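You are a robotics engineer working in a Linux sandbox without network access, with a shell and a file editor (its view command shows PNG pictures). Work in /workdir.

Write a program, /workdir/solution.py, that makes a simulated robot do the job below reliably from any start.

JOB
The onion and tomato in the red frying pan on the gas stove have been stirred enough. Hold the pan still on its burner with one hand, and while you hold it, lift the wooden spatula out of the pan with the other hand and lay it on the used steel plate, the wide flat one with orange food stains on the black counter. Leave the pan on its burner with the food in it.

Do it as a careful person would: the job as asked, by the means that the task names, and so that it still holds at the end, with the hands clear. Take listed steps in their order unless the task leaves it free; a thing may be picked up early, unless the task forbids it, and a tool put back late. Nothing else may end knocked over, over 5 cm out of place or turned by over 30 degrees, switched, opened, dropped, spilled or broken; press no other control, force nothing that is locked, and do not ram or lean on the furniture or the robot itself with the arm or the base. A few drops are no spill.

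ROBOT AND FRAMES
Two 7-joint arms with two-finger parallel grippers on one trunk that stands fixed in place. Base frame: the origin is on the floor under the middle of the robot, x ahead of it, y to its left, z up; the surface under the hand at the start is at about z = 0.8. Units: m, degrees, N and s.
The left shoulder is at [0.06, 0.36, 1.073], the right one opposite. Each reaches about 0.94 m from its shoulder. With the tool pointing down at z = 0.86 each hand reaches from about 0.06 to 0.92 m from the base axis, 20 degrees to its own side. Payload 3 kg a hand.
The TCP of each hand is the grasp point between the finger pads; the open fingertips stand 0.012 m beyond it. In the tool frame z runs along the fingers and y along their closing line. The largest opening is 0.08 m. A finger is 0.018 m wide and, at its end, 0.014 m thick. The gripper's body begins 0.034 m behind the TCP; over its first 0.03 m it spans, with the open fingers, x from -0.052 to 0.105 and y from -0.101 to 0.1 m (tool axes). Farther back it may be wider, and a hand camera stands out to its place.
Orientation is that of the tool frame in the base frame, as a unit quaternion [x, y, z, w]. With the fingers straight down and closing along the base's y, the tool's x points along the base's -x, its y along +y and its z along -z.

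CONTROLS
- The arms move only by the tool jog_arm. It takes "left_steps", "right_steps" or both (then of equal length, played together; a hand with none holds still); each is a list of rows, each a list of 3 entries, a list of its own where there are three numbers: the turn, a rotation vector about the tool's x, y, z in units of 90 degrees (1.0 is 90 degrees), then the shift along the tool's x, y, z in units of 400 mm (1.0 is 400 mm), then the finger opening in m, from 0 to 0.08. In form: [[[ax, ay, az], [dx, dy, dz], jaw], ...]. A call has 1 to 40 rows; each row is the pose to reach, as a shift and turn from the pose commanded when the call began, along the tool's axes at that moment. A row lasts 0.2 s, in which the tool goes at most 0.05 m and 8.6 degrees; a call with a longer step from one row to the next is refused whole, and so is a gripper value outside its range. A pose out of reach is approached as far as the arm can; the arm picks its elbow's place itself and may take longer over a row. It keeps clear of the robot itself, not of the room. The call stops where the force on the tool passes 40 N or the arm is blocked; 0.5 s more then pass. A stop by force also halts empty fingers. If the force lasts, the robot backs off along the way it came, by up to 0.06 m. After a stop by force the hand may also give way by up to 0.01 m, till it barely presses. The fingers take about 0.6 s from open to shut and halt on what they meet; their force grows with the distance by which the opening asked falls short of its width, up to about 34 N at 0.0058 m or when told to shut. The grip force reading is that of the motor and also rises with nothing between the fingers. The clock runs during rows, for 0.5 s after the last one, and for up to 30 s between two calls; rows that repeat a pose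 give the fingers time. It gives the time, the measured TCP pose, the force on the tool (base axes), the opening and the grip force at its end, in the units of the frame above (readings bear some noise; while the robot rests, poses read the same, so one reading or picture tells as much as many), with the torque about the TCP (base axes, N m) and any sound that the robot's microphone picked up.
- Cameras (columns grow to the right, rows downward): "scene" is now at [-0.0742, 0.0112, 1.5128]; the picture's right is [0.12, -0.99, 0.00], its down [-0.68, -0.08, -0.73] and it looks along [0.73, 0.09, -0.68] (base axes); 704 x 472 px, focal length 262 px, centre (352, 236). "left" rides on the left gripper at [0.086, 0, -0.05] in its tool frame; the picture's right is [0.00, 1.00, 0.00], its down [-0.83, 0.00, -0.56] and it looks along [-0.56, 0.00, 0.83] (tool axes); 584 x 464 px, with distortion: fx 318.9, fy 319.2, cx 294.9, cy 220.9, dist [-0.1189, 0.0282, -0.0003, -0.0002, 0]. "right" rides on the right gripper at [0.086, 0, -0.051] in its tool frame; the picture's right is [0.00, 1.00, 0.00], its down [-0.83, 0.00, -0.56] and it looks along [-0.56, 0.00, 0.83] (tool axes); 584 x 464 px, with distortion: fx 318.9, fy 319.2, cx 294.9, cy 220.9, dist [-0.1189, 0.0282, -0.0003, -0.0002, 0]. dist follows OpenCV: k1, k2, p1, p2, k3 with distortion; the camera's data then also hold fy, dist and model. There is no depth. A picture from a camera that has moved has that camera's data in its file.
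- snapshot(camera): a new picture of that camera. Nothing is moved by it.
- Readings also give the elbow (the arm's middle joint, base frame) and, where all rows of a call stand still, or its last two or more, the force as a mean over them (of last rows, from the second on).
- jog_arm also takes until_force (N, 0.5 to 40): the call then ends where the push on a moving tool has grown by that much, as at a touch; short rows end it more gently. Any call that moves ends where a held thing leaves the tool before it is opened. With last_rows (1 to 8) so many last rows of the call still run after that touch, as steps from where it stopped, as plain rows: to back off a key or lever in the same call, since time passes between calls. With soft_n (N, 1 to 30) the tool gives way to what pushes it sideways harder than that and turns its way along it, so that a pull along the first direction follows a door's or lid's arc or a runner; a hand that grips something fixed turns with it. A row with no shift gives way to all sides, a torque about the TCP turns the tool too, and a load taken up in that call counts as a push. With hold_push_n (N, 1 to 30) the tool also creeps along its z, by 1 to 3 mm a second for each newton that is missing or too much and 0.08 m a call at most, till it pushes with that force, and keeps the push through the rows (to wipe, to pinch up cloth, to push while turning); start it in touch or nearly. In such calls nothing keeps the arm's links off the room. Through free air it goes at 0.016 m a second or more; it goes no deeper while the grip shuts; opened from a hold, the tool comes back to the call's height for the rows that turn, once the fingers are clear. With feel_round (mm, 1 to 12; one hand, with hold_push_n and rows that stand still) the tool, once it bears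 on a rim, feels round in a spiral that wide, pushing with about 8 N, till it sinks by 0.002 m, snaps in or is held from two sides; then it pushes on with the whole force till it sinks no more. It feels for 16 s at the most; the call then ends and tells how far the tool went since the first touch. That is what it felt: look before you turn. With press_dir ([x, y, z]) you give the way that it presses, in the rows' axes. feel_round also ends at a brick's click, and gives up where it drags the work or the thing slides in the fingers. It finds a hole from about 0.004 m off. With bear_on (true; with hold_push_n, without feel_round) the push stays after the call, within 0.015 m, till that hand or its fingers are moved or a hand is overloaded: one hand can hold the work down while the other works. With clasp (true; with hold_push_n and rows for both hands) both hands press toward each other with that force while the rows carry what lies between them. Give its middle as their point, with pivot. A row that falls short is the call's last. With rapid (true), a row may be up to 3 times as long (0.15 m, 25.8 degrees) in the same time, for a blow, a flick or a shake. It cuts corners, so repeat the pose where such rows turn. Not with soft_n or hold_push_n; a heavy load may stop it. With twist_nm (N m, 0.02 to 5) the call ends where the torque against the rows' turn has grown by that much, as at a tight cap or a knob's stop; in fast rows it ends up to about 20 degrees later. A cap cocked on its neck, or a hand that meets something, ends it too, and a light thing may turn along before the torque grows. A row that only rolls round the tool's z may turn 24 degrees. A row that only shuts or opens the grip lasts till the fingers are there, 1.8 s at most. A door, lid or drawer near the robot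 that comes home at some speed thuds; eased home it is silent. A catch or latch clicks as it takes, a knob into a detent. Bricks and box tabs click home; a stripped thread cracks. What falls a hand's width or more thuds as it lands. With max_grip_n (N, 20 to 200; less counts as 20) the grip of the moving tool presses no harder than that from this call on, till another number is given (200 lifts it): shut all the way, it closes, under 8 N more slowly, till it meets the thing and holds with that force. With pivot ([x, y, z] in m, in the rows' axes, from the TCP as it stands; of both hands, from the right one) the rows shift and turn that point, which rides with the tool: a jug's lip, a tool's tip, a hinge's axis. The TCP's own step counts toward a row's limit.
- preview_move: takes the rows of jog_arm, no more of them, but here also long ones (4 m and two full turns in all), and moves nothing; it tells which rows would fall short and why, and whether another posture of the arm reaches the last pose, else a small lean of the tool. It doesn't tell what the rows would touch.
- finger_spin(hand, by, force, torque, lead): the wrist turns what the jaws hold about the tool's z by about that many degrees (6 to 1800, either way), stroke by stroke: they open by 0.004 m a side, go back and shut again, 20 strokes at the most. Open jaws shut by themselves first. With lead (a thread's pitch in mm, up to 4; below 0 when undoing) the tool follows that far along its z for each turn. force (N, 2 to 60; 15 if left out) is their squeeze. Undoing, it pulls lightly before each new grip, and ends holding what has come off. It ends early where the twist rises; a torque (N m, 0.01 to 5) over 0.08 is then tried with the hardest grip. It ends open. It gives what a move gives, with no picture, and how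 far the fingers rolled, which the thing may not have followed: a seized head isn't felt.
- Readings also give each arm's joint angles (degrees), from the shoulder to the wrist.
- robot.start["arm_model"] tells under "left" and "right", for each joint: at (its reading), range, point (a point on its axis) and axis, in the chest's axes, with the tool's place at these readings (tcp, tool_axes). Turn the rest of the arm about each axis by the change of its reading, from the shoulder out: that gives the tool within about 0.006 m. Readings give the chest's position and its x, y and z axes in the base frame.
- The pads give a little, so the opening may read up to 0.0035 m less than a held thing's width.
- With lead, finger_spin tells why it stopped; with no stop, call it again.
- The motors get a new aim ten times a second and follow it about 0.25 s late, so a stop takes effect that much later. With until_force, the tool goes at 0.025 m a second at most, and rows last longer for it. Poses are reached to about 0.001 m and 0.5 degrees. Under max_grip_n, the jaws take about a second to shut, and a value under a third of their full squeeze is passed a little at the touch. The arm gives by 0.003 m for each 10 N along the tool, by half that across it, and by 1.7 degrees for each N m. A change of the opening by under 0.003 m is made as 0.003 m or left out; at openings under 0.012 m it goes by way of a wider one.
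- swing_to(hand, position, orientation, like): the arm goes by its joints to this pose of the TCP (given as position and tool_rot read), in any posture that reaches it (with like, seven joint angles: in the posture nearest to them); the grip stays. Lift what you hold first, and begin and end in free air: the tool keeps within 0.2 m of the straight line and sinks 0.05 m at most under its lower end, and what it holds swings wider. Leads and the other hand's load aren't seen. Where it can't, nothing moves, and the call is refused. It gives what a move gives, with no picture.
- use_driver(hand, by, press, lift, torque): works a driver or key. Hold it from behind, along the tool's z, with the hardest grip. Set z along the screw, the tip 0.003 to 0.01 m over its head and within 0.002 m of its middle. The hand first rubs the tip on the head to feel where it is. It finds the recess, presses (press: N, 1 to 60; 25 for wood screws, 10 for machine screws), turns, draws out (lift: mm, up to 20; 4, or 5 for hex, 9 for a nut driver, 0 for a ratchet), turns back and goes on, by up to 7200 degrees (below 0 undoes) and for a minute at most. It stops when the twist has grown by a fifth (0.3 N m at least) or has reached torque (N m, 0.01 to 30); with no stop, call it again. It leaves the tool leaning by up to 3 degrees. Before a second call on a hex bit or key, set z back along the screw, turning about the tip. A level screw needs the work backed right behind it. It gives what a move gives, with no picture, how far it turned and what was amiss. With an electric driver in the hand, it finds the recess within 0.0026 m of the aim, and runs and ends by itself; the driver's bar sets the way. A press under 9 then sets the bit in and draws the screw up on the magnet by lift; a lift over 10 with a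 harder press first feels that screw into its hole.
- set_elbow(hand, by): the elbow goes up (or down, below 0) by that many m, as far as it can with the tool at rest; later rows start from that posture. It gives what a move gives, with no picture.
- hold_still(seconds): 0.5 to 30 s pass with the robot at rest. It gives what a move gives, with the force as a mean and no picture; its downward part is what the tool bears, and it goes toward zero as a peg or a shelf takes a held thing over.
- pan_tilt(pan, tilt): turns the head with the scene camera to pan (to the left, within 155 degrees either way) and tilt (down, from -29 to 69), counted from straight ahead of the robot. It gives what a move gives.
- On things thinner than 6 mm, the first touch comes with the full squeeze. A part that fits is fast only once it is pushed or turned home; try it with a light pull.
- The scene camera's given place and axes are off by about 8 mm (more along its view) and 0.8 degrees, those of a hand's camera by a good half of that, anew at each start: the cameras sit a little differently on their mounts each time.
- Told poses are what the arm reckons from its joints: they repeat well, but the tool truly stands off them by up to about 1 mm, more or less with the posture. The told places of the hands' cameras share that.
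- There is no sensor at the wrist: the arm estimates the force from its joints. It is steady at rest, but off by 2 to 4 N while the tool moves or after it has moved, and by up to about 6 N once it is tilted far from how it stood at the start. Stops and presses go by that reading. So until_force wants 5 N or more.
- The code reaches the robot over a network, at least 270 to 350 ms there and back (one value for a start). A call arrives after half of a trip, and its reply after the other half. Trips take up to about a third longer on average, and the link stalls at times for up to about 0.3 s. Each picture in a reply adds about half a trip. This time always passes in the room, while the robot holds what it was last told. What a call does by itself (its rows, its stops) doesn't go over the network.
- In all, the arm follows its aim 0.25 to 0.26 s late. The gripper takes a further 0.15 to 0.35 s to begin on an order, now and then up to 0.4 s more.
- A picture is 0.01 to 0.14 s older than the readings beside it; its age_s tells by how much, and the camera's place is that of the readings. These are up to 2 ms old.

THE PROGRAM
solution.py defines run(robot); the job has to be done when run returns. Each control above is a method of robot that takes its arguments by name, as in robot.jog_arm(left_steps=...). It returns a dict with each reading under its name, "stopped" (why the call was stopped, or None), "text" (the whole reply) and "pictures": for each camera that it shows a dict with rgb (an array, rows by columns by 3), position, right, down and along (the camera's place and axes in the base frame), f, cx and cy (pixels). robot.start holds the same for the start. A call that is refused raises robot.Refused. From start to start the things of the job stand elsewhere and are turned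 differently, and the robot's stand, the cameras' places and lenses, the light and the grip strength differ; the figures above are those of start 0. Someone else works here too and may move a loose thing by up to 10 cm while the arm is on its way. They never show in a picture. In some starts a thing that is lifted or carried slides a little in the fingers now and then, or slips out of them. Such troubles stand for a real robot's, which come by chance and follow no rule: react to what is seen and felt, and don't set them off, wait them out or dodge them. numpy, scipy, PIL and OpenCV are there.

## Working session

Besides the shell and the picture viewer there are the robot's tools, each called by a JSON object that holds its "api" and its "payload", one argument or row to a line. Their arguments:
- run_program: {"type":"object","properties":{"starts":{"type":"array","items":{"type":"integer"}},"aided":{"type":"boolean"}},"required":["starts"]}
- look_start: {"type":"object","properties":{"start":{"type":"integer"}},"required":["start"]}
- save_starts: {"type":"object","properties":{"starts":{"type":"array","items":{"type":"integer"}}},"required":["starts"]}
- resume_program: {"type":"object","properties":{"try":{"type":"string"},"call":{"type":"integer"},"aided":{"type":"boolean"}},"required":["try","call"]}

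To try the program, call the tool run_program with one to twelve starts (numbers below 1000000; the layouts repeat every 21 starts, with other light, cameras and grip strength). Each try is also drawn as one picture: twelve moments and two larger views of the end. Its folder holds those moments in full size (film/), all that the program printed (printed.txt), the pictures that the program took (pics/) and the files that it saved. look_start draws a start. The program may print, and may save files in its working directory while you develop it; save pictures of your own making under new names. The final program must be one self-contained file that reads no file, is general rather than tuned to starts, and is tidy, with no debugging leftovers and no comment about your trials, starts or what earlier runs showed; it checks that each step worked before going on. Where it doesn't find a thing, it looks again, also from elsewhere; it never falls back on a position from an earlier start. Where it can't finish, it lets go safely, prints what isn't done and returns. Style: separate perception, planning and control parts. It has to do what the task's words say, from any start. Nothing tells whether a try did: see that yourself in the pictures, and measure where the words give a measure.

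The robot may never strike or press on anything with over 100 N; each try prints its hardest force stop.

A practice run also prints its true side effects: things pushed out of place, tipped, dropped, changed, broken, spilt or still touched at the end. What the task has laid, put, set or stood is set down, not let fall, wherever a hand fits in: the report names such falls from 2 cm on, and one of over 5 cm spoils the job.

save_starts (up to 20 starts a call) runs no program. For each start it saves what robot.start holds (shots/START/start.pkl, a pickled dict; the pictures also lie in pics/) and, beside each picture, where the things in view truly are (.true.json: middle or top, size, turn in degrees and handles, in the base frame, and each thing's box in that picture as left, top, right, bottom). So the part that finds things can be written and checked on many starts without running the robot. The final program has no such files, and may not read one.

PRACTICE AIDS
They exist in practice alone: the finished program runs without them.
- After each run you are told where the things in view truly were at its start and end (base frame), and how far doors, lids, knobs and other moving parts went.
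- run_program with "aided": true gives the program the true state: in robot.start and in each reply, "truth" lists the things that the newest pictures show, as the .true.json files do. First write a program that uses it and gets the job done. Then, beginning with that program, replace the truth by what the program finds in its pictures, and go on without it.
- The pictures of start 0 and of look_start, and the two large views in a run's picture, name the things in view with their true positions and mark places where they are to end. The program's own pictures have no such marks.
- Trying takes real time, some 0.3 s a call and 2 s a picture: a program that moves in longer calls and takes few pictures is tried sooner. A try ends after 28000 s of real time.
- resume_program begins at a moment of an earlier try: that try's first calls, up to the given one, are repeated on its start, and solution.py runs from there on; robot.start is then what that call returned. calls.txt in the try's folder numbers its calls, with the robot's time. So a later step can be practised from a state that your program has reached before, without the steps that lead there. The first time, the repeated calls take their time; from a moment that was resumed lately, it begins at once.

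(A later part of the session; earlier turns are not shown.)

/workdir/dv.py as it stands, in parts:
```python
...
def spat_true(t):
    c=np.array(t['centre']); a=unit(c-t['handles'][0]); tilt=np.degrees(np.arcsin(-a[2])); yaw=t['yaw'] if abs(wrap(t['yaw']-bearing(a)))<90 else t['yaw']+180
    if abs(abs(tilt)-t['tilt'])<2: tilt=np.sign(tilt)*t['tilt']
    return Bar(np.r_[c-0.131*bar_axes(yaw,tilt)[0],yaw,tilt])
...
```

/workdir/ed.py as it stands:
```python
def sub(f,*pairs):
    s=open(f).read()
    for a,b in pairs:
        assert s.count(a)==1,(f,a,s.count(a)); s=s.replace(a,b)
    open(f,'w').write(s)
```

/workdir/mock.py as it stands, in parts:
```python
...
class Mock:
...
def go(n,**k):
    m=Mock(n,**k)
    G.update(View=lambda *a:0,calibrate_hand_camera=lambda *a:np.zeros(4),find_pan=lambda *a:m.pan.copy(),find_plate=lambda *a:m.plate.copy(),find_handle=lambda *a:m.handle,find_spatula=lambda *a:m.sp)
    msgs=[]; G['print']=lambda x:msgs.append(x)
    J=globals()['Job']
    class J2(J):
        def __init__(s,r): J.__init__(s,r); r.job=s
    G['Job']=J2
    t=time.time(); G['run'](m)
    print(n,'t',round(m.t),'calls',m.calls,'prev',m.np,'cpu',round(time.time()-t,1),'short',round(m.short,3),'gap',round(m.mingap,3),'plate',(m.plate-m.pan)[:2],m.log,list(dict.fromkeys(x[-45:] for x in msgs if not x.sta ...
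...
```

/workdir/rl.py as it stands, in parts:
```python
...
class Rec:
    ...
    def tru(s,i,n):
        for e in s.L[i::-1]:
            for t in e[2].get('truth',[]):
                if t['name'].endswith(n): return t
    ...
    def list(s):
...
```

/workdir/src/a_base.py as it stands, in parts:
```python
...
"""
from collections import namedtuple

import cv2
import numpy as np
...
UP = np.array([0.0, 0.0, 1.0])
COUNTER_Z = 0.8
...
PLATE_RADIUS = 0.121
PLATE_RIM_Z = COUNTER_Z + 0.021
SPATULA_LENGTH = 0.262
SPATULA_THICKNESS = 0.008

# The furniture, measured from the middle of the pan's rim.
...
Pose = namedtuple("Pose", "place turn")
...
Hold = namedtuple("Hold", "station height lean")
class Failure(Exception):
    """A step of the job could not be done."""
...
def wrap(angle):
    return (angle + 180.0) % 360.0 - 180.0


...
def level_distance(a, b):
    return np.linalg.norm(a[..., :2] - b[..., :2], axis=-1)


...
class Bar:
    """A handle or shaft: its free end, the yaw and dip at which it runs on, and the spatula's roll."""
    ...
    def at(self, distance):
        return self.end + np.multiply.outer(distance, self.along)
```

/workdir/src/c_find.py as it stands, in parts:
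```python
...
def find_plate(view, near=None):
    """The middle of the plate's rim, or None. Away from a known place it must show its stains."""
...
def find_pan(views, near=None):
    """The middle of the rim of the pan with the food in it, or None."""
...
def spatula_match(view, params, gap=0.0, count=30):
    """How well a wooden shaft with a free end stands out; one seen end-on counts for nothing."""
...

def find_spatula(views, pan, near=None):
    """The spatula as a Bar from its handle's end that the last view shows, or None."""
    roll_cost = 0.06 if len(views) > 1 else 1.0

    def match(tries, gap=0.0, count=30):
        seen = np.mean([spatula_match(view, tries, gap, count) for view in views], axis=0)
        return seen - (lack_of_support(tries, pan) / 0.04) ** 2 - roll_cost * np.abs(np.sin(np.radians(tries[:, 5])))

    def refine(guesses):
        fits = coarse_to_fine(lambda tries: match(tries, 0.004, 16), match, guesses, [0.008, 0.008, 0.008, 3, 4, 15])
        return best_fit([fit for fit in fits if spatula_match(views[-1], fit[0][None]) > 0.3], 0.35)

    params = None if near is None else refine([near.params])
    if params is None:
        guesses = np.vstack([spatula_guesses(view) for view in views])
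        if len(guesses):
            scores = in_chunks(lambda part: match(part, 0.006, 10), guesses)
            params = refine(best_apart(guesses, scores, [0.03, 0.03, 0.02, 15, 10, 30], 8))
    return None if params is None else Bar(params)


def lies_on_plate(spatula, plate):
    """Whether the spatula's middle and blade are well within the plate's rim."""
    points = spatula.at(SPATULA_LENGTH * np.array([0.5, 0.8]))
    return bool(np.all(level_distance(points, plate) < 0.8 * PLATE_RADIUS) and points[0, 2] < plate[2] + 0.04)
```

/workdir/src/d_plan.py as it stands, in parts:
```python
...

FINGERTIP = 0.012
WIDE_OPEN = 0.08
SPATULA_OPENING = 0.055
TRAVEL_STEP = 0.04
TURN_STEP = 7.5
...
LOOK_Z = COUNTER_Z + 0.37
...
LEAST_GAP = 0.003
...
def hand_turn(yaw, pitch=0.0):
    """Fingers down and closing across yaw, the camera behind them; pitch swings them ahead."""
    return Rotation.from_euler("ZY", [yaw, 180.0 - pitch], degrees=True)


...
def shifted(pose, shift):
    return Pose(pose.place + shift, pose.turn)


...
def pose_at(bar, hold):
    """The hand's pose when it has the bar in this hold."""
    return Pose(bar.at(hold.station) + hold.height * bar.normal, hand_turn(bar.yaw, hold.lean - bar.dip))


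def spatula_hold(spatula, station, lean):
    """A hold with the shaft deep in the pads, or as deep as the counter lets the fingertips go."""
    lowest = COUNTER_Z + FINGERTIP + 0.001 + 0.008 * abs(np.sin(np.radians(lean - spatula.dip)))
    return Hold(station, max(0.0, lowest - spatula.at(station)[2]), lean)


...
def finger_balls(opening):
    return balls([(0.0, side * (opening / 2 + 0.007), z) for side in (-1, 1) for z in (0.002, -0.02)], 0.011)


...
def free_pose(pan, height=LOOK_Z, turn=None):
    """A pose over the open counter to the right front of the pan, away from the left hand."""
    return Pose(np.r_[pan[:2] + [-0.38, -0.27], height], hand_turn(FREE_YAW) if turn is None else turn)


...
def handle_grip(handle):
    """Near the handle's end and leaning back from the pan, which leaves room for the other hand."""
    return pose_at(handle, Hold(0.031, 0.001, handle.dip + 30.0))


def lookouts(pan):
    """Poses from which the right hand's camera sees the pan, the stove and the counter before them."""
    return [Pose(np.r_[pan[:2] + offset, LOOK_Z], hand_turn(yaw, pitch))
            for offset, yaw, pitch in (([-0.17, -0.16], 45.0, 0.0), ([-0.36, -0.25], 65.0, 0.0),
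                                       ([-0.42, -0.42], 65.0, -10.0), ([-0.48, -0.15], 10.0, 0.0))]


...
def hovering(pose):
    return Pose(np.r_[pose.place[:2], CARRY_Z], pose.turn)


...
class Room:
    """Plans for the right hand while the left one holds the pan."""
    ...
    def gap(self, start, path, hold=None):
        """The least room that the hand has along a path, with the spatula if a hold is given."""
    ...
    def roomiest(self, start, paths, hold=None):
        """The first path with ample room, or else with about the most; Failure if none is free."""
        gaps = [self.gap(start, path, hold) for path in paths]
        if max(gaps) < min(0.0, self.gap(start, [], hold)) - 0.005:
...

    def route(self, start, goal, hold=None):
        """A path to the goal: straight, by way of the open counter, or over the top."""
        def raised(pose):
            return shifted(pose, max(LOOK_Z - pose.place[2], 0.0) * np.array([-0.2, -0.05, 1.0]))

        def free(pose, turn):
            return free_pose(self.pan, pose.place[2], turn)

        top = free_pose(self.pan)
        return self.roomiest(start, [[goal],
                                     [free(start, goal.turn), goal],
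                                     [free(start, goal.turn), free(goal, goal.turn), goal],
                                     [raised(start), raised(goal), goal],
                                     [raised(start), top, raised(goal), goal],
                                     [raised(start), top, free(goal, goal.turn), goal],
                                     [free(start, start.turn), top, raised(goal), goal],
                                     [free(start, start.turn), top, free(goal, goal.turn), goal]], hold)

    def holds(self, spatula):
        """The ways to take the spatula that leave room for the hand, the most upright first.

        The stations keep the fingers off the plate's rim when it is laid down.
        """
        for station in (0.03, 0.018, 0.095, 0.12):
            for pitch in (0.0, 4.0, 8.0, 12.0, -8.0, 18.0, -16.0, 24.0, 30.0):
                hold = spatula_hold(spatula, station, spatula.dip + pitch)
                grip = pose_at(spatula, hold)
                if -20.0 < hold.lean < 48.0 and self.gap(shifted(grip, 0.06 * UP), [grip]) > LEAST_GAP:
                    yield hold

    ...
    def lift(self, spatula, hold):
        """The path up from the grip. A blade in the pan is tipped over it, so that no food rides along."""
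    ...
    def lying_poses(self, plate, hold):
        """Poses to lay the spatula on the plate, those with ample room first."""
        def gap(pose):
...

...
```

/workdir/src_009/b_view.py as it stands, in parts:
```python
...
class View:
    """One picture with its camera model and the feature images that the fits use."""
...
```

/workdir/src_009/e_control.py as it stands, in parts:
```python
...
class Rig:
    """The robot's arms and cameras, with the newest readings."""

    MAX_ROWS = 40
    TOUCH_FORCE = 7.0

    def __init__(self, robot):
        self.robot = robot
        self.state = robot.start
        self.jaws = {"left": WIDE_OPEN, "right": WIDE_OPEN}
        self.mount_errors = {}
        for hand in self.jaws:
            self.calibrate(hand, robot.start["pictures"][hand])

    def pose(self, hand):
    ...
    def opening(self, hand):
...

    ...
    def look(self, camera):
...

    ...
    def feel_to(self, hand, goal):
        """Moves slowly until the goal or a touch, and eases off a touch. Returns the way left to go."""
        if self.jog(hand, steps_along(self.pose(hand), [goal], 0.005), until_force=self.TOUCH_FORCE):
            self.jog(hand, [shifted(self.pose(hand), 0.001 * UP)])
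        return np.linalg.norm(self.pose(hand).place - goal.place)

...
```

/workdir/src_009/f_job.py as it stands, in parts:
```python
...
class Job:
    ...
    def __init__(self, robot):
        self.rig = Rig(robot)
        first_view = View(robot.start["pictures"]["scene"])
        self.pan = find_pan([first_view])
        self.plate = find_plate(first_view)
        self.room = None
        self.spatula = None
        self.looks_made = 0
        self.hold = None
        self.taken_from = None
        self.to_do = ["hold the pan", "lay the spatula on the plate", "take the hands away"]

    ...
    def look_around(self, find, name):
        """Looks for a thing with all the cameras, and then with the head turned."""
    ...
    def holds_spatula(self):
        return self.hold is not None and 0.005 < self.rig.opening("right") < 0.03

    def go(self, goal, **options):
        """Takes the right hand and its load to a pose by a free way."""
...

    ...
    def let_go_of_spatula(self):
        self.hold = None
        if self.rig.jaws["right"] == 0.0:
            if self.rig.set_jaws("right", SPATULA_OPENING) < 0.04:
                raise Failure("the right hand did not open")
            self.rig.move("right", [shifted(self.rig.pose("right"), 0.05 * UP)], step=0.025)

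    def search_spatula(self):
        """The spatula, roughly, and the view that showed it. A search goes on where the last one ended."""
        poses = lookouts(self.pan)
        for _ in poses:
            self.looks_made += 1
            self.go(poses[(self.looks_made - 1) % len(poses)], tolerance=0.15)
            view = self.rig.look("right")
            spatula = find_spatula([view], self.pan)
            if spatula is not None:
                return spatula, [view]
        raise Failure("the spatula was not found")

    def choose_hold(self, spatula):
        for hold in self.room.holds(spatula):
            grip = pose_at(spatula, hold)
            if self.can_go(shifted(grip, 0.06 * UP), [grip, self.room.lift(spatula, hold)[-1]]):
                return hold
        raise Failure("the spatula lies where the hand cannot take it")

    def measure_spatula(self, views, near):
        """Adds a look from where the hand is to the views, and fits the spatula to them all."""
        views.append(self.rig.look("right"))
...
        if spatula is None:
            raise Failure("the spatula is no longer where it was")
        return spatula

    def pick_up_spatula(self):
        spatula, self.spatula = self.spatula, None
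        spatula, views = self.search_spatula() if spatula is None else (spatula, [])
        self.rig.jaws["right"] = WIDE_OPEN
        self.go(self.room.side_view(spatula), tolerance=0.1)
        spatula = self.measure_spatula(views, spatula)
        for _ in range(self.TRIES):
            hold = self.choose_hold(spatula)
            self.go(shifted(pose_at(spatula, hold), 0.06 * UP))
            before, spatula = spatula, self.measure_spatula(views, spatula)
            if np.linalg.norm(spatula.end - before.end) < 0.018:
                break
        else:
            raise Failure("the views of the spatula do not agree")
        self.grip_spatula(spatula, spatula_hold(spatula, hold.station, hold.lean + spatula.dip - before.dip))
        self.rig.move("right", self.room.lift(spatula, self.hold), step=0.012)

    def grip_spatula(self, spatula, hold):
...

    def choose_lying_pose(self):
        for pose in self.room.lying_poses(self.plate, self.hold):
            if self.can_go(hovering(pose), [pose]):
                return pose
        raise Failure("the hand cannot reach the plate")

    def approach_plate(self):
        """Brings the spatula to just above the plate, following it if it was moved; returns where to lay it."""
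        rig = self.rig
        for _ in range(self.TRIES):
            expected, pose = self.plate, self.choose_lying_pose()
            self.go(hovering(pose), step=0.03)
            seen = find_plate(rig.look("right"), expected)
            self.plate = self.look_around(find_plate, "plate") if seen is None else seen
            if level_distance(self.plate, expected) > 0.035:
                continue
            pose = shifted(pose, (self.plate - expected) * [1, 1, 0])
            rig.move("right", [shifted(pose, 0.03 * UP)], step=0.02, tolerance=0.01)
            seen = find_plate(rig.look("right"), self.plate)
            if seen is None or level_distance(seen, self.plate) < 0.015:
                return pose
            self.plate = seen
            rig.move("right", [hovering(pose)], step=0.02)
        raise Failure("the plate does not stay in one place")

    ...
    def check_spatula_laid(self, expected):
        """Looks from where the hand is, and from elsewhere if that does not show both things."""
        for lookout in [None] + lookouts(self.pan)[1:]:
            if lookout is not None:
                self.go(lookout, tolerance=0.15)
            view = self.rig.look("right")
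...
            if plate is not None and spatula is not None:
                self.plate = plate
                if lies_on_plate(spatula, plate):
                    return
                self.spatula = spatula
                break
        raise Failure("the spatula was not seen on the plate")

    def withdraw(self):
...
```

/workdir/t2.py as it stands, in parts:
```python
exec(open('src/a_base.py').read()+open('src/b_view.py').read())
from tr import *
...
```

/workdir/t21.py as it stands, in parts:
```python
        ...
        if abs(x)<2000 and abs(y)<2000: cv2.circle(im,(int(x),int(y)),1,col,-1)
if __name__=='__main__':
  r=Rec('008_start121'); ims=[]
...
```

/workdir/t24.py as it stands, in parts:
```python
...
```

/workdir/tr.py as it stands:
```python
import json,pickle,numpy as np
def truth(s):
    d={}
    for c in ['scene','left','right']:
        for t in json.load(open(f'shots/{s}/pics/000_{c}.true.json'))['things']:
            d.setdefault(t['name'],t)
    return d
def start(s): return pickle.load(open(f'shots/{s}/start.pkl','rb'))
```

```bash
cd /workdir && python - <<'E'
from ed import sub
sub('src/a_base.py',
('''PLATE_RIM_Z = COUNTER_Z + 0.021
''','''PLATE_RIM_Z = COUNTER_Z + 0.021
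PLATE_FLOOR_RADIUS = 0.095
PLATE_FLOOR_Z = COUNTER_Z + 0.0045
'''))
sub('src/c_find.py',
('''def find_spatula(views, pan, near=None):
    """The spatula as a Bar from its handle's end that the last view shows, or None."""
''','''def find_spatula(views, pan, near=None, least_match=0.35):
    """The spatula as a Bar from its handle's end that the last view shows, or None.

    One view cannot tell a roll from a greater distance, so it takes the spatula to lie flat.
    """
'''),
('fit[0][None]) > 0.3], 0.35)','fit[0][None]) > 0.3], least_match)'),
('''def lies_on_plate(''','''def sight_spatula(views, pan):
    """The spatula if the views show it clearly enough to tell it from other brown strips, or None."""
    return find_spatula(views, pan, least_match=0.56)


def lies_on_plate('''))
sub('src/d_plan.py',
('SPATULA_OPENING = 0.055','SPATULA_OPENING = 0.044'),
('''def spatula_hold(spatula, station, lean):
    """A hold with the shaft deep in the pads, or as deep as the counter lets the fingertips go."""
    lowest = COUNTER_Z + FINGERTIP + 0.001 + 0.008 * abs(np.sin(np.radians(lean - spatula.dip)))
    return Hold(station, max(0.0, lowest - spatula.at(station)[2]), lean)
''','''def spatula_hold(spatula, station, lean, plate):
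    """A hold with the shaft deep in the pads, or as deep as counter and plate let the fingertips go."""
    sweep = np.linspace(-1, 1, 21)[:, None] * (SPATULA_OPENING / 2 + FINGER_THICKNESS) * spatula.across
    footprint = spatula.at(station + FINGER_WIDTH * np.array([-0.5, 0.0, 0.5]))[:, None] + sweep
    ground = np.interp(level_distance(footprint, plate), [PLATE_FLOOR_RADIUS, PLATE_RADIUS, PLATE_RADIUS + 0.004],
                       [PLATE_FLOOR_Z, PLATE_RIM_Z, PLATE_RIM_Z], right=COUNTER_Z).max()
    lowest = ground + FINGERTIP + 0.001 + FINGER_WIDTH / 2 * abs(np.sin(np.radians(lean - spatula.dip)))
    return Hold(station, max(0.0, lowest - spatula.at(station)[2]), lean)
'''),
('''FINGERTIP = 0.012
''','''FINGERTIP = 0.012
FINGER_WIDTH = 0.018
FINGER_THICKNESS = 0.014
'''),
('(0.0, side * (opening / 2 + 0.007), z) for side in (-1, 1) for z in (0.002, -0.02)], 0.011)',
 '(0.0, side * (opening + FINGER_THICKNESS) / 2, z) for side in (-1, 1) for z in (0.002, -0.02)], 0.011)'),
('''    return [Pose(np.r_[pan[:2] + offset, LOOK_Z], hand_turn(yaw, pitch))
            for offset, yaw, pitch in (([-0.17, -0.16], 45.0, 0.0), ([-0.36, -0.25], 65.0, 0.0),
                                       ([-0.42, -0.42], 65.0, -10.0), ([-0.48, -0.15], 10.0, 0.0))]
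''','''    return [Pose(np.r_[pan[:2] + [x, y], LOOK_Z], hand_turn(yaw, pitch))
            for x, y, yaw, pitch in ((-0.17, -0.16, 45.0, 0.0), (-0.25, -0.11, 25.0, 0.0), (-0.36, -0.25, 65.0, 0.0),
                                     (-0.48, -0.15, 10.0, 0.0), (-0.42, -0.42, 65.0, -10.0))]
'''),
('''        """A path to the goal: straight, by way of the open counter, or over the top."""
''','''        """A path to the goal: straight, past the stove's front, by way of the open counter, or over the top."""
'''),
('''        top = free_pose(self.pan)
        return self.roomiest(start, [[goal],
''','''        top = free_pose(self.pan)
        past_stove = Pose(self.pan + [-0.33, -0.21, 0.07], goal.turn)
        return self.roomiest(start, [[goal],
                                     [past_stove, goal],
'''),
('''    def holds(self, spatula):''','''    def holds(self, spatula, plate):'''),
('''                hold = spatula_hold(spatula, station, spatula.dip + pitch)
                grip = pose_at(spatula, hold)
                if -20.0 < hold.lean < 48.0 and self.gap(shifted(grip, 0.06 * UP), [grip]) > LEAST_GAP:
''','''                hold = spatula_hold(spatula, station, spatula.dip + pitch, plate)
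                grip = pose_at(spatula, hold)
                if (-20.0 < hold.lean < 48.0 and hold.height < FINGERTIP + 0.002
                        and self.gap(shifted(grip, 0.06 * UP), [grip]) > LEAST_GAP):
'''))
sub('src/e_control.py',
('''    TOUCH_FORCE = 7.0
''','''    TOUCH_FORCE = 7.0
    TOUCH_STEP = 0.002
'''),
('[goal], 0.005), until_force','[goal], self.TOUCH_STEP), until_force'))
sub('src/a_base.py',('from collections import namedtuple\n','from collections import namedtuple\nfrom itertools import combinations\n'))
sub('src/f_job.py',
('0.005 < self.rig.opening("right") < 0.03','0.003 < self.rig.opening("right") < 0.03'),
('SPATULA_OPENING) < 0.04:','SPATULA_OPENING) < 0.032:'),
('''        """The spatula, roughly, and the view that showed it. A search goes on where the last one ended."""
        poses = lookouts(self.pan)
        for _ in poses:
            self.looks_made += 1
            self.go(poses[(self.looks_made - 1) % len(poses)], tolerance=0.15)
            view = self.rig.look("right")
            spatula = find_spatula([view], self.pan)
            if spatula is not None:
                return spatula, [view]
        raise Failure("the spatula was not found")
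''','''        """The spatula, roughly, and the views that showed it. A search goes on where the last one ended."""
        poses, views = lookouts(self.pan), []
        for _ in poses:
            self.looks_made += 1
            self.go(poses[(self.looks_made - 1) % len(poses)], tolerance=0.15)
            views.append(self.rig.look("right"))
            spatula = sight_spatula(views[-1:], self.pan)
            if spatula is not None:
                return spatula, views[-1:]
        for pair in combinations(views[::-1], 2):
            spatula = sight_spatula(pair, self.pan)
            if spatula is not None:
                return spatula, list(pair)
        raise Failure("the spatula was not found")
'''),
('self.room.holds(spatula):','self.room.holds(spatula, self.plate):'),
('''        spatula = find_spatula(views, self.pan, near)
        if spatula is None:
            raise Failure("the spatula is no longer where it was")
        return spatula
''','''        spatula = find_spatula(views, self.pan, near)
        if spatula is None:
            raise Failure("the spatula is no longer where it was")
        if level_distance(spatula.end, self.plate) < 1.5 * PLATE_RADIUS:
            self.track_plate(views[-1])
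        return spatula
'''),
('''        self.grip_spatula(spatula, spatula_hold(spatula, hold.station, hold.lean + spatula.dip - before.dip))
''','''        lean = hold.lean + spatula.dip - before.dip
        self.grip_spatula(spatula, spatula_hold(spatula, hold.station, lean, self.plate))
'''),
('''    def choose_lying_pose(self):
''','''    def track_plate(self, view):
        """Takes the plate's place from a view that should show it, or else looks around for it."""
        seen = find_plate(view, self.plate)
        self.plate = self.look_around(find_plate, "plate") if seen is None else seen

    def choose_lying_pose(self):
'''),
('''            seen = find_plate(rig.look("right"), expected)
            self.plate = self.look_around(find_plate, "plate") if seen is None else seen
''','''            self.track_plate(rig.look("right"))
'''),
('''        """Looks from where the hand is, and from elsewhere if that does not show both things."""
        for lookout in [None] + lookouts(self.pan)[1:]:
            if lookout is not None:
                self.go(lookout, tolerance=0.15)
            view = self.rig.look("right")
            plate, spatula = find_plate(view, self.plate), find_spatula([view], self.pan, expected)
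            if plate is not None and spatula is not None:
                self.plate = plate
                if lies_on_plate(spatula, plate):
                    return
                self.spatula = spatula
                break
        raise Failure("the spatula was not seen on the plate")
''','''        """Looks from where the hand is, and from elsewhere if that does not show the spatula on the plate."""
        view = self.rig.look("right")
        self.track_plate(view)
        spatula = find_spatula([view], self.pan, expected)
        if spatula is None or not lies_on_plate(spatula, self.plate):
            spatula, _ = self.search_spatula()
        if not lies_on_plate(spatula, self.plate):
            self.spatula = spatula
            raise Failure("the spatula does not lie on the plate")
'''))
E
sed -i 's/find_spatula=lambda \*a:m.sp/find_spatula=lambda *a,**k:m.sp/' mock.py; python t24.py
```

```text
0 [-0.331 -0.227] direct gap -0.012 gap 0.035 len 0.46 [[-0.16, -0.09, 1.1], [-0.38, -0.27, 1.1], [-0.4, -0.35, 0.94]]
1 [-0.432 -0.028] direct gap -0.016 gap 0.035 len 0.52 [[-0.16, -0.09, 1.1], [-0.38, -0.27, 1.1], [-0.5, -0.15, 0.94]]
2 [-0.438 -0.292] direct gap -0.009 gap 0.035 len 0.54 [[-0.16, -0.09, 1.1], [-0.38, -0.27, 1.1], [-0.51, -0.41, 0.94]]
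3 [-0.369 -0.122] direct gap -0.009 gap 0.035 len 0.46 [[-0.16, -0.09, 1.1], [-0.38, -0.27, 1.1], [-0.44, -0.24, 0.94]]
4 [-0.458 -0.008] direct gap -0.015 gap 0.035 len 0.54 [[-0.16, -0.09, 1.1], [-0.38, -0.27, 1.1], [-0.53, -0.13, 0.94]]
5 [-0.384  0.109] direct gap -0.013 gap 0.035 len 0.71 [[-0.16, -0.09, 1.1], [-0.38, -0.27, 1.1], [-0.38, -0.27, 0.94], [-0.45, -0.01, 0.94]]
6 [-0.456 -0.061] direct gap -0.009 gap 0.035 len 0.52 [[-0.16, -0.09, 1.1], [-0.38, -0.27, 1.1], [-0.53, -0.18, 0.94]]
7 [-0.446 -0.063] direct gap -0.008 gap 0.035 len 0.51 [[-0.16, -0.09, 1.1], [-0.38, -0.27, 1.1], [-0.52, -0.18, 0.94]]
8 [-0.349 -0.208] direct gap -0.009 gap 0.035 len 0.46 [[-0.16, -0.09, 1.1], [-0.38, -0.27, 1.1], [-0.42, -0.33, 0.94]]
9 [-0.438  0.071] direct gap -0.017 gap 0.027 len 0.59 [[-0.16, -0.09, 1.1], [-0.38, -0.27, 1.1], [-0.51, -0.05, 0.94]]
10 [-0.428  0.088] direct gap -0.020 gap 0.035 len 0.71 [[-0.16, -0.09, 1.1], [-0.38, -0.27, 1.1], [-0.38, -0.27, 0.94], [-0.5, -0.03, 0.94]]
11 [-0.352 -0.289] direct gap -0.015 gap 0.035 len 0.50 [[-0.16, -0.09, 1.1], [-0.38, -0.27, 1.1], [-0.42, -0.41, 0.94]]
12 [-0.366 -0.284] direct gap -0.013 gap 0.035 len 0.50 [[-0.16, -0.09, 1.1], [-0.38, -0.27, 1.1], [-0.44, -0.41, 0.94]]
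13 [-0.409  0.097] direct gap -0.020 gap 0.035 len 0.71 [[-0.16, -0.09, 1.1], [-0.38, -0.27, 1.1], [-0.38, -0.27, 0.94], [-0.48, -0.02, 0.94]]
14 [-0.437 -0.147] direct gap -0.011 gap 0.035 len 0.49 [[-0.16, -0.09, 1.1], [-0.38, -0.27, 1.1], [-0.51, -0.27, 0.94]]
15 [-0.409  0.046] direct gap -0.013 gap 0.031 len 0.56 [[-0.16, -0.09, 1.1], [-0.38, -0.27, 1.1], [-0.48, -0.08, 0.94]]
16 [-0.468  0.04 ] direct gap -0.019 gap 0.035 len 0.58 [[-0.16, -0.09, 1.1], [-0.38, -0.27, 1.1], [-0.54, -0.08, 0.94]]
17 [-0.38   0.028] direct gap -0.017 gap 0.034 len 0.53 [[-0.16, -0.09, 1.1], [-0.38, -0.27, 1.1], [-0.45, -0.09, 0.94]]
18 [-0.335 -0.075] direct gap -0.010 gap 0.035 len 0.46 [[-0.16, -0.09, 1.1], [-0.38, -0.27, 1.1], [-0.4, -0.2, 0.94]]
19 [-0.469 -0.234] direct gap -0.006 gap 0.035 len 0.53 [[-0.16, -0.09, 1.1], [-0.38, -0.27, 1.1], [-0.54, -0.36, 0.94]]
20 [-0.426 -0.269] direct gap -0.008 gap 0.035 len 0.52 [[-0.16, -0.09, 1.1], [-0.38, -0.27, 1.1], [-0.5, -0.39, 0.94]]
```

```bash
cd /workdir && cat > t25.py <<'E'
from mock import *
import itertools
C=[]
for n in range(21):
    m=Mock(n); room=Room(m.pan,m.handle,handle_grip(m.handle),np.array([0.25,0.33,1.35]))
    hold=next(room.holds(m.sp,m.plate)); C.append((m,room,hold,room.lift(m.sp,hold)[-1],hovering(room.lying_poses(m.plate,hold)[0])))
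res=[]
for x,y,z in itertools.product((-0.28,-0.31,-0.34,-0.37),(-0.15,-0.18,-0.21,-0.24),(0.08,0.09,0.1)):
    g=[room.gap(top,[Pose(m.pan+[x,y,z],goal.turn),goal],hold) for m,room,hold,top,goal in C[::2]]
    print(x,y,z,np.round(g,3))
E
python t25.py
```

```text
-0.28 -0.15 0.08 [ 0.018  0.02   0.017  0.02   0.019 -0.01   0.018  0.02   0.008  0.02   0.02 ]
-0.28 -0.15 0.09 [ 0.018  0.021  0.012  0.021  0.019 -0.013  0.018  0.022  0.005  0.022  0.021]
-0.28 -0.15 0.1 [ 0.021  0.024  0.007  0.017  0.021 -0.016  0.023  0.023 -0.     0.02   0.023]
-0.28 -0.18 0.08 [0.012 0.012 0.012 0.012 0.012 0.    0.012 0.012 0.012 0.012 0.012]
-0.28 -0.18 0.09 [0.018 0.022 0.019 0.022 0.02  0.002 0.019 0.022 0.011 0.022 0.022]
-0.28 -0.18 0.1 [ 0.021  0.024  0.015  0.026  0.02  -0.     0.022  0.024  0.006  0.02   0.023]
-0.28 -0.21 0.08 [0.012 0.012 0.012 0.012 0.012 0.012 0.012 0.012 0.012 0.012 0.012]
-0.28 -0.21 0.09 [0.019 0.022 0.022 0.022 0.021 0.014 0.02  0.022 0.017 0.022 0.022]
-0.28 -0.21 0.1 [0.02  0.023 0.025 0.026 0.02  0.013 0.021 0.024 0.012 0.02  0.023]
-0.28 -0.24 0.08 [0.012 0.012 0.012 0.012 0.012 0.012 0.012 0.012 0.012 0.012 0.012]
-0.28 -0.24 0.09 [0.02  0.022 0.022 0.022 0.021 0.02  0.02  0.022 0.022 0.022 0.022]
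-0.28 -0.24 0.1 [0.019 0.023 0.025 0.026 0.021 0.016 0.021 0.025 0.021 0.02  0.023]
-0.31 -0.15 0.08 [ 0.026  0.026  0.008  0.015  0.026 -0.005  0.026  0.026  0.004  0.026  0.026]
-0.31 -0.15 0.09 [ 0.026  0.026  0.003  0.011  0.026 -0.007  0.026  0.026 -0.002  0.026  0.026]
-0.31 -0.15 0.1 [ 0.032  0.032 -0.002  0.007  0.032 -0.007  0.032  0.026 -0.008  0.032  0.032]
-0.31 -0.18 0.08 [0.017 0.017 0.017 0.017 0.017 0.01  0.017 0.017 0.008 0.017 0.017]
-0.31 -0.18 0.09 [0.024 0.024 0.012 0.024 0.024 0.005 0.024 0.024 0.003 0.024 0.024]
-0.31 -0.18 0.1 [ 0.032  0.032  0.008  0.021  0.032 -0.     0.032  0.032 -0.003  0.032  0.032]
-0.31 -0.21 0.08 [0.017 0.017 0.017 0.017 0.017 0.015 0.017 0.017 0.017 0.017 0.017]
-0.31 -0.21 0.09 [0.025 0.025 0.025 0.025 0.025 0.009 0.025 0.025 0.012 0.025 0.025]
-0.31 -0.21 0.1 [0.032 0.032 0.021 0.032 0.032 0.004 0.032 0.032 0.008 0.032 0.032]
-0.31 -0.24 0.08 [0.016 0.016 0.016 0.016 0.016 0.016 0.016 0.016 0.016 0.016 0.016]
-0.31 -0.24 0.09 [0.025 0.025 0.025 0.025 0.025 0.015 0.025 0.025 0.024 0.025 0.025]
-0.31 -0.24 0.1 [0.032 0.032 0.032 0.032 0.032 0.01  0.032 0.032 0.02  0.032 0.032]
-0.34 -0.15 0.08 [ 0.021  0.02  -0.003  0.004  0.021 -0.006  0.021  0.014 -0.007  0.019  0.02 ]
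-0.34 -0.15 0.09 [ 0.021  0.019 -0.008 -0.001  0.021 -0.012  0.021  0.011 -0.014  0.017  0.019]
-0.34 -0.15 0.1 [ 0.023  0.02  -0.013 -0.005  0.022 -0.017  0.023  0.01  -0.019  0.016  0.019]
-0.34 -0.18 0.08 [0.022 0.022 0.01  0.02  0.022 0.001 0.022 0.022 0.002 0.022 0.022]
-0.34 -0.18 0.09 [ 0.026  0.026  0.006  0.016  0.026 -0.006  0.026  0.026 -0.004  0.026  0.026]
-0.34 -0.18 0.1 [ 0.033  0.033  0.002  0.013  0.033 -0.012  0.033  0.03  -0.009  0.03   0.033]
-0.34 -0.21 0.08 [0.021 0.021 0.021 0.021 0.021 0.008 0.021 0.021 0.015 0.021 0.021]
-0.34 -0.21 0.09 [0.026 0.026 0.022 0.026 0.026 0.003 0.026 0.026 0.011 0.026 0.026]
-0.34 -0.21 0.1 [ 0.033  0.033  0.019  0.033  0.033 -0.003  0.033  0.033  0.005  0.033  0.033]
-0.34 -0.24 0.08 [0.02  0.02  0.02  0.02  0.02  0.017 0.02  0.02  0.02  0.02  0.02 ]
-0.34 -0.24 0.09 [0.026 0.026 0.026 0.026 0.026 0.012 0.026 0.026 0.025 0.026 0.026]
-0.34 -0.24 0.1 [0.033 0.033 0.033 0.033 0.033 0.007 0.033 0.033 0.021 0.033 0.033]
-0.37 -0.15 0.08 [-0.006 -0.006 -0.014 -0.011 -0.006 -0.018 -0.006 -0.006 -0.019 -0.006 -0.006]
-0.37 -0.15 0.09 [-0.006 -0.006 -0.019 -0.014 -0.006 -0.025 -0.006 -0.007 -0.026 -0.006 -0.006]
-0.37 -0.15 0.1 [-0.003 -0.003 -0.024 -0.017 -0.003 -0.031 -0.003 -0.007 -0.031 -0.006 -0.003]
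-0.37 -0.18 0.08 [ 0.016  0.016  0.004  0.011  0.016 -0.007  0.016  0.016 -0.003  0.016  0.016]
-0.37 -0.18 0.09 [ 0.016  0.016  0.001  0.009  0.016 -0.014  0.016  0.016 -0.008  0.016  0.016]
-0.37 -0.18 0.1 [ 0.017  0.017 -0.002  0.007  0.017 -0.02   0.017  0.017 -0.012  0.015  0.017]
-0.37 -0.21 0.08 [0.021 0.021 0.021 0.021 0.021 0.006 0.021 0.021 0.016 0.021 0.021]
-0.37 -0.21 0.09 [ 0.028  0.028  0.021  0.028  0.028 -0.     0.028  0.028  0.012  0.028  0.028]
-0.37 -0.21 0.1 [ 0.034  0.034  0.018  0.031  0.034 -0.005  0.034  0.034  0.007  0.034  0.034]
-0.37 -0.24 0.08 [0.021 0.021 0.021 0.021 0.021 0.018 0.021 0.021 0.021 0.021 0.021]
-0.37 -0.24 0.09 [0.028 0.028 0.028 0.028 0.028 0.013 0.028 0.028 0.028 0.028 0.028]
-0.37 -0.24 0.1 [0.034 0.034 0.034 0.034 0.034 0.009 0.034 0.034 0.024 0.034 0.034]
```

```bash
cd /workdir && python - <<'E'
from ed import sub
sub('src/d_plan.py',
('straight, past the stove\'s front, by way','straight, by way'),
('''        past_stove = Pose(self.pan + [-0.33, -0.21, 0.07], goal.turn)
''',''),
('''                                     [past_stove, goal],
''',''))
sub('src/f_job.py',
('''        """Takes the plate's place from a view that should show it, or else looks around for it."""
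        seen = find_plate(view, self.plate)
        self.plate = self.look_around(find_plate, "plate") if seen is None else seen
''','''        """Takes the plate's place from a view, and tells whether the view showed it."""
        seen = find_plate(view, self.plate)
        if seen is not None:
            self.plate = seen
        return seen is not None

    def measure_plate(self, view):
        if not self.track_plate(view):
            self.plate = self.look_around(find_plate, "plate")
'''),
('''            self.track_plate(rig.look("right"))
''','''            self.measure_plate(rig.look("right"))
'''),
('''            seen = find_plate(rig.look("right"), self.plate)
            if seen is None or level_distance(seen, self.plate) < 0.015:
                return pose
            self.plate = seen
''','''            expected = self.plate
            self.track_plate(rig.look("right"))
            if level_distance(self.plate, expected) < 0.015:
                return pose
'''),
('''        self.track_plate(view)
        spatula = find_spatula([view], self.pan, expected)''','''        self.measure_plate(view)
        spatula = find_spatula([view], self.pan, expected)'''))
E
cat > t26.py <<'E'
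from t21 import *
import os,sys
def pans(r):
    pan=find_pan([View(r.L[0][2]['pictures']['scene'])]); return find_pan([r.view(i) for i in r.snaps[:2]],pan)
def rep(tag,b,tb,vs):
    if b is None: print('  ',tag,'-'); return
    d=b.at(0.03)-tb.at(0.03)
    print('  ',tag,'along/across/up',np.array([d@tb.along,d@tb.across,d@tb.normal])*1000,'yaw %.1f dip %.1f roll %.0f'%(wrap(b.yaw-tb.yaw),b.dip-tb.dip,b.params[5]),[round(float(spatula_match(v,b.params[None])[0]),2) for v in vs])
if __name__=='__main__':
  for n in sorted(n for n in os.listdir('runs') if n[:3] in('009','008')):
    r=Rec(n); pan=pans(r); print(n)
    if n[:3]=='009': tb=spat_true(r.tru(15,'spatula'))
    else:
        p=np.array([round((pan[0]-0.828)/0.05)*0.05,round((pan[1]-0.009)/0.05)*0.05,0]); tb=Bar(np.r_[p+[0.628,-0.089,1.0375],39,19,0])
    L=[r.view(3),r.view(5)]
    b1=find_spatula(L[:1],pan); b=find_spatula(L[::-1],pan); rep('left1',b1,tb,L); rep('left2',b,tb,L)
    V=[r.view(12)]; b=find_spatula(V,pan,b); V.append(r.view(15)); b=find_spatula(V,pan,b); rep('right2',b,tb,V)
E
time python t26.py
```

```text
008_start110
   left1 along/across/up [  0.207  -6.447 -15.681] yaw 2.3 dip -6.2 roll 0 [0.68, 0.18]
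   left2 along/across/up [-0.688  1.83  -3.663] yaw -0.9 dip -1.6 roll 9 [0.7, 0.56]
   right2 along/across/up [-1.732  0.839 -4.278] yaw 0.1 dip -2.6 roll -0 [0.65, 0.54]
008_start113
   left1 along/across/up [  2.781  -5.438 -13.496] yaw 2.7 dip -5.7 roll -0 [0.76, 0.17]
   left2 along/across/up [ 2.051  2.295 -2.822] yaw -0.4 dip -1.5 roll 7 [0.76, 0.53]
   right2 along/across/up [-1.946  0.021 -3.428] yaw 0.1 dip -2.9 roll 1 [0.71, 0.63]
008_start114
   left1 along/across/up [  2.939  -8.161 -13.868] yaw 0.3 dip -2.9 roll -0 [0.71, 0.13]
   left2 along/across/up [ 0.575  1.86  -2.013] yaw -1.4 dip -1.3 roll 5 [0.7, 0.51]
   right2 along/across/up [-1.973 -0.261 -3.164] yaw 0.1 dip -2.5 roll 2 [0.7, 0.55]
008_start115
   left1 along/across/up [ 0.11   2.209 -1.415] yaw -2.4 dip 0.0 roll 0 [0.67, 0.36]
   left2 along/across/up [-0.047 -1.636 -5.97 ] yaw -0.2 dip -2.4 roll 9 [0.68, 0.52]
   right2 along/across/up [-2.777 -1.629 -0.986] yaw 0.6 dip -2.3 roll -0 [0.7, 0.44]
008_start116
   left1 along/across/up [ 2.968 -2.877 -7.484] yaw 0.6 dip -2.7 roll 0 [0.74, 0.32]
   left2 along/across/up [ 2.447 -0.16  -3.533] yaw 0.1 dip -2.0 roll 8 [0.75, 0.59]
   right2 along/across/up [-2.815 -0.054 -2.284] yaw 0.2 dip -2.7 roll 0 [0.65, 0.57]
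008_start119
   left1 along/across/up [ 0.324 -2.51  -9.885] yaw 1.3 dip -3.5 roll 0 [0.75, 0.2]
   left2 along/across/up [-0.015 -0.219 -6.142] yaw 0.3 dip -1.9 roll 7 [0.76, 0.44]
   right2 along/across/up [-2.379 -0.257 -3.757] yaw 0.1 dip -2.4 roll 1 [0.69, 0.61]
008_start120
   left1 along/across/up [  0.159  -5.219 -14.768] yaw 1.8 dip -5.1 roll 0 [0.74, 0.12]
   left2 along/across/up [-0.822  1.832 -4.04 ] yaw -1.2 dip -0.7 roll 7 [0.74, 0.51]
   right2 along/across/up [-2.702 -0.303 -4.232] yaw -0.1 dip -1.9 roll 2 [0.69, 0.55]
008_start121
   left1 along/across/up [  3.052 -10.493 -19.045] yaw 3.5 dip -7.3 roll 0 [0.75, 0.13]
   left2 along/across/up [ 1.113  1.326 -2.725] yaw -1.0 dip -1.5 roll 8 [0.74, 0.59]
   right2 along/across/up [-4.46   0.511 -3.317] yaw 0.0 dip -2.2 roll 0 [0.66, 0.59]
008_start122
   left1 along/across/up [ -3.032  -2.735 -13.631] yaw 0.8 dip -4.1 roll 0 [0.68, 0.13]
   left2 along/across/up [-3.186  2.721 -4.599] yaw -1.4 dip -0.5 roll 7 [0.7, 0.46]
   right2 along/across/up [-3.852  1.306 -3.771] yaw 0.2 dip -2.4 roll 0 [0.64, 0.52]
008_start123
   left1 along/across/up [  0.632  -4.908 -12.925] yaw 1.7 dip -4.5 roll 0 [0.78, 0.17]
   left2 along/across/up [-1.237  1.974 -2.276] yaw -0.8 dip -1.1 roll 7 [0.78, 0.5]
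   right2 along/across/up [ 0.111  0.191 -4.955] yaw -0.4 dip -3.0 roll 0 [0.67, 0.59]
008_start125
   left1 along/across/up [ 1.52  -1.517 -9.377] yaw 0.3 dip -2.5 roll 0 [0.77, 0.27]
   left2 along/across/up [ 0.96   1.935 -4.121] yaw -0.7 dip -1.3 roll 7 [0.75, 0.57]
   right2 along/across/up [-2.856 -0.358 -3.175] yaw -0.2 dip -2.4 roll 1 [0.71, 0.64]
008_start129
   left1 along/across/up [-0.119 -2.038 -6.772] yaw -0.5 dip -2.0 roll 0 [0.77, 0.35]
   left2 along/across/up [-0.731  0.462 -3.376] yaw -1.3 dip -1.1 roll 5 [0.76, 0.56]
   right2 along/across/up [-2.159  0.43  -4.905] yaw -0.3 dip -2.8 roll 0 [0.67, 0.57]
009_start110
   left1 along/across/up [ -0.05   -3.9   -10.699] yaw 1.0 dip -4.3 roll -0 [0.68, 0.24]
   left2 along/across/up [-0.809  1.573 -2.781] yaw -0.8 dip -1.6 roll 9 [0.7, 0.56]
   right2 along/across/up [-2.18   0.484 -3.649] yaw 0.2 dip -2.5 roll 0 [0.66, 0.53]
009_start113
   left1 along/across/up [  2.457  -6.897 -14.391] yaw 3.2 dip -6.3 roll 0 [0.76, 0.13]
   left2 along/across/up [ 1.719  1.61  -2.475] yaw 0.1 dip -2.0 roll 6 [0.77, 0.51]
   right2 along/across/up [-1.498 -0.06  -3.308] yaw 0.2 dip -2.8 roll 1 [0.72, 0.62]
009_start114
   left1 along/across/up [ 3.155  0.129 -2.193] yaw -2.1 dip -0.1 roll 0 [0.71, 0.39]
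   left2 along/across/up [ 0.321  0.491 -2.173] yaw -1.6 dip -0.9 roll 5 [0.71, 0.5]
   right2 along/across/up [-1.342 -0.575 -3.149] yaw 0.2 dip -2.6 roll 0 [0.69, 0.57]
009_start116
   left1 along/across/up [ 2.658 -3.578 -7.516] yaw 0.6 dip -2.8 roll -0 [0.75, 0.28]
   left2 along/across/up [ 2.057 -0.046 -2.163] yaw 0.1 dip -2.0 roll 8 [0.76, 0.6]
   right2 along/across/up [-2.194 -0.712 -1.613] yaw 0.2 dip -3.2 roll 1 [0.66, 0.6]
009_start119
   left1 along/across/up [-0.516 -1.311 -7.476] yaw 0.7 dip -2.3 roll 0 [0.75, 0.25]
   left2 along/across/up [-0.745 -0.098 -5.72 ] yaw 0.4 dip -2.0 roll 8 [0.75, 0.44]
   right2 along/across/up [-2.076  0.255 -3.308] yaw 0.1 dip -2.7 roll 0 [0.66, 0.59]
009_start121
   left1 along/across/up [  3.148  -9.084 -16.855] yaw 3.1 dip -6.7 roll 0 [0.76, 0.17]
   left2 along/across/up [ 1.481  0.855 -3.   ] yaw -0.5 dip -2.0 roll 7 [0.75, 0.59]
   right2 along/across/up [-2.978  0.582 -4.559] yaw -0.2 dip -2.5 roll 2 [0.69, 0.58]
009_start123
   left1 along/across/up [  0.282  -3.83  -10.241] yaw 0.8 dip -3.0 roll 0 [0.78, 0.22]
   left2 along/across/up [-1.253  1.931 -1.491] yaw -0.8 dip -1.1 roll 8 [0.77, 0.5]
   right2 along/across/up [-0.605  0.237 -3.448] yaw -0.3 dip -2.9 roll 2 [0.65, 0.63]
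009_start23
   left1 along/across/up [ 0.486  0.808 -3.554] yaw -1.1 dip -1.0 roll 0 [0.74, 0.44]
   left2 along/across/up [ 0.407  1.242 -2.756] yaw -0.9 dip -1.2 roll 6 [0.75, 0.51]
   right2 along/across/up [-1.51   2.14  -2.297] yaw 0.0 dip -3.0 roll 1 [0.71, 0.59]
real	1m21.838s
user	1m19.764s
sys	0m2.446s
```

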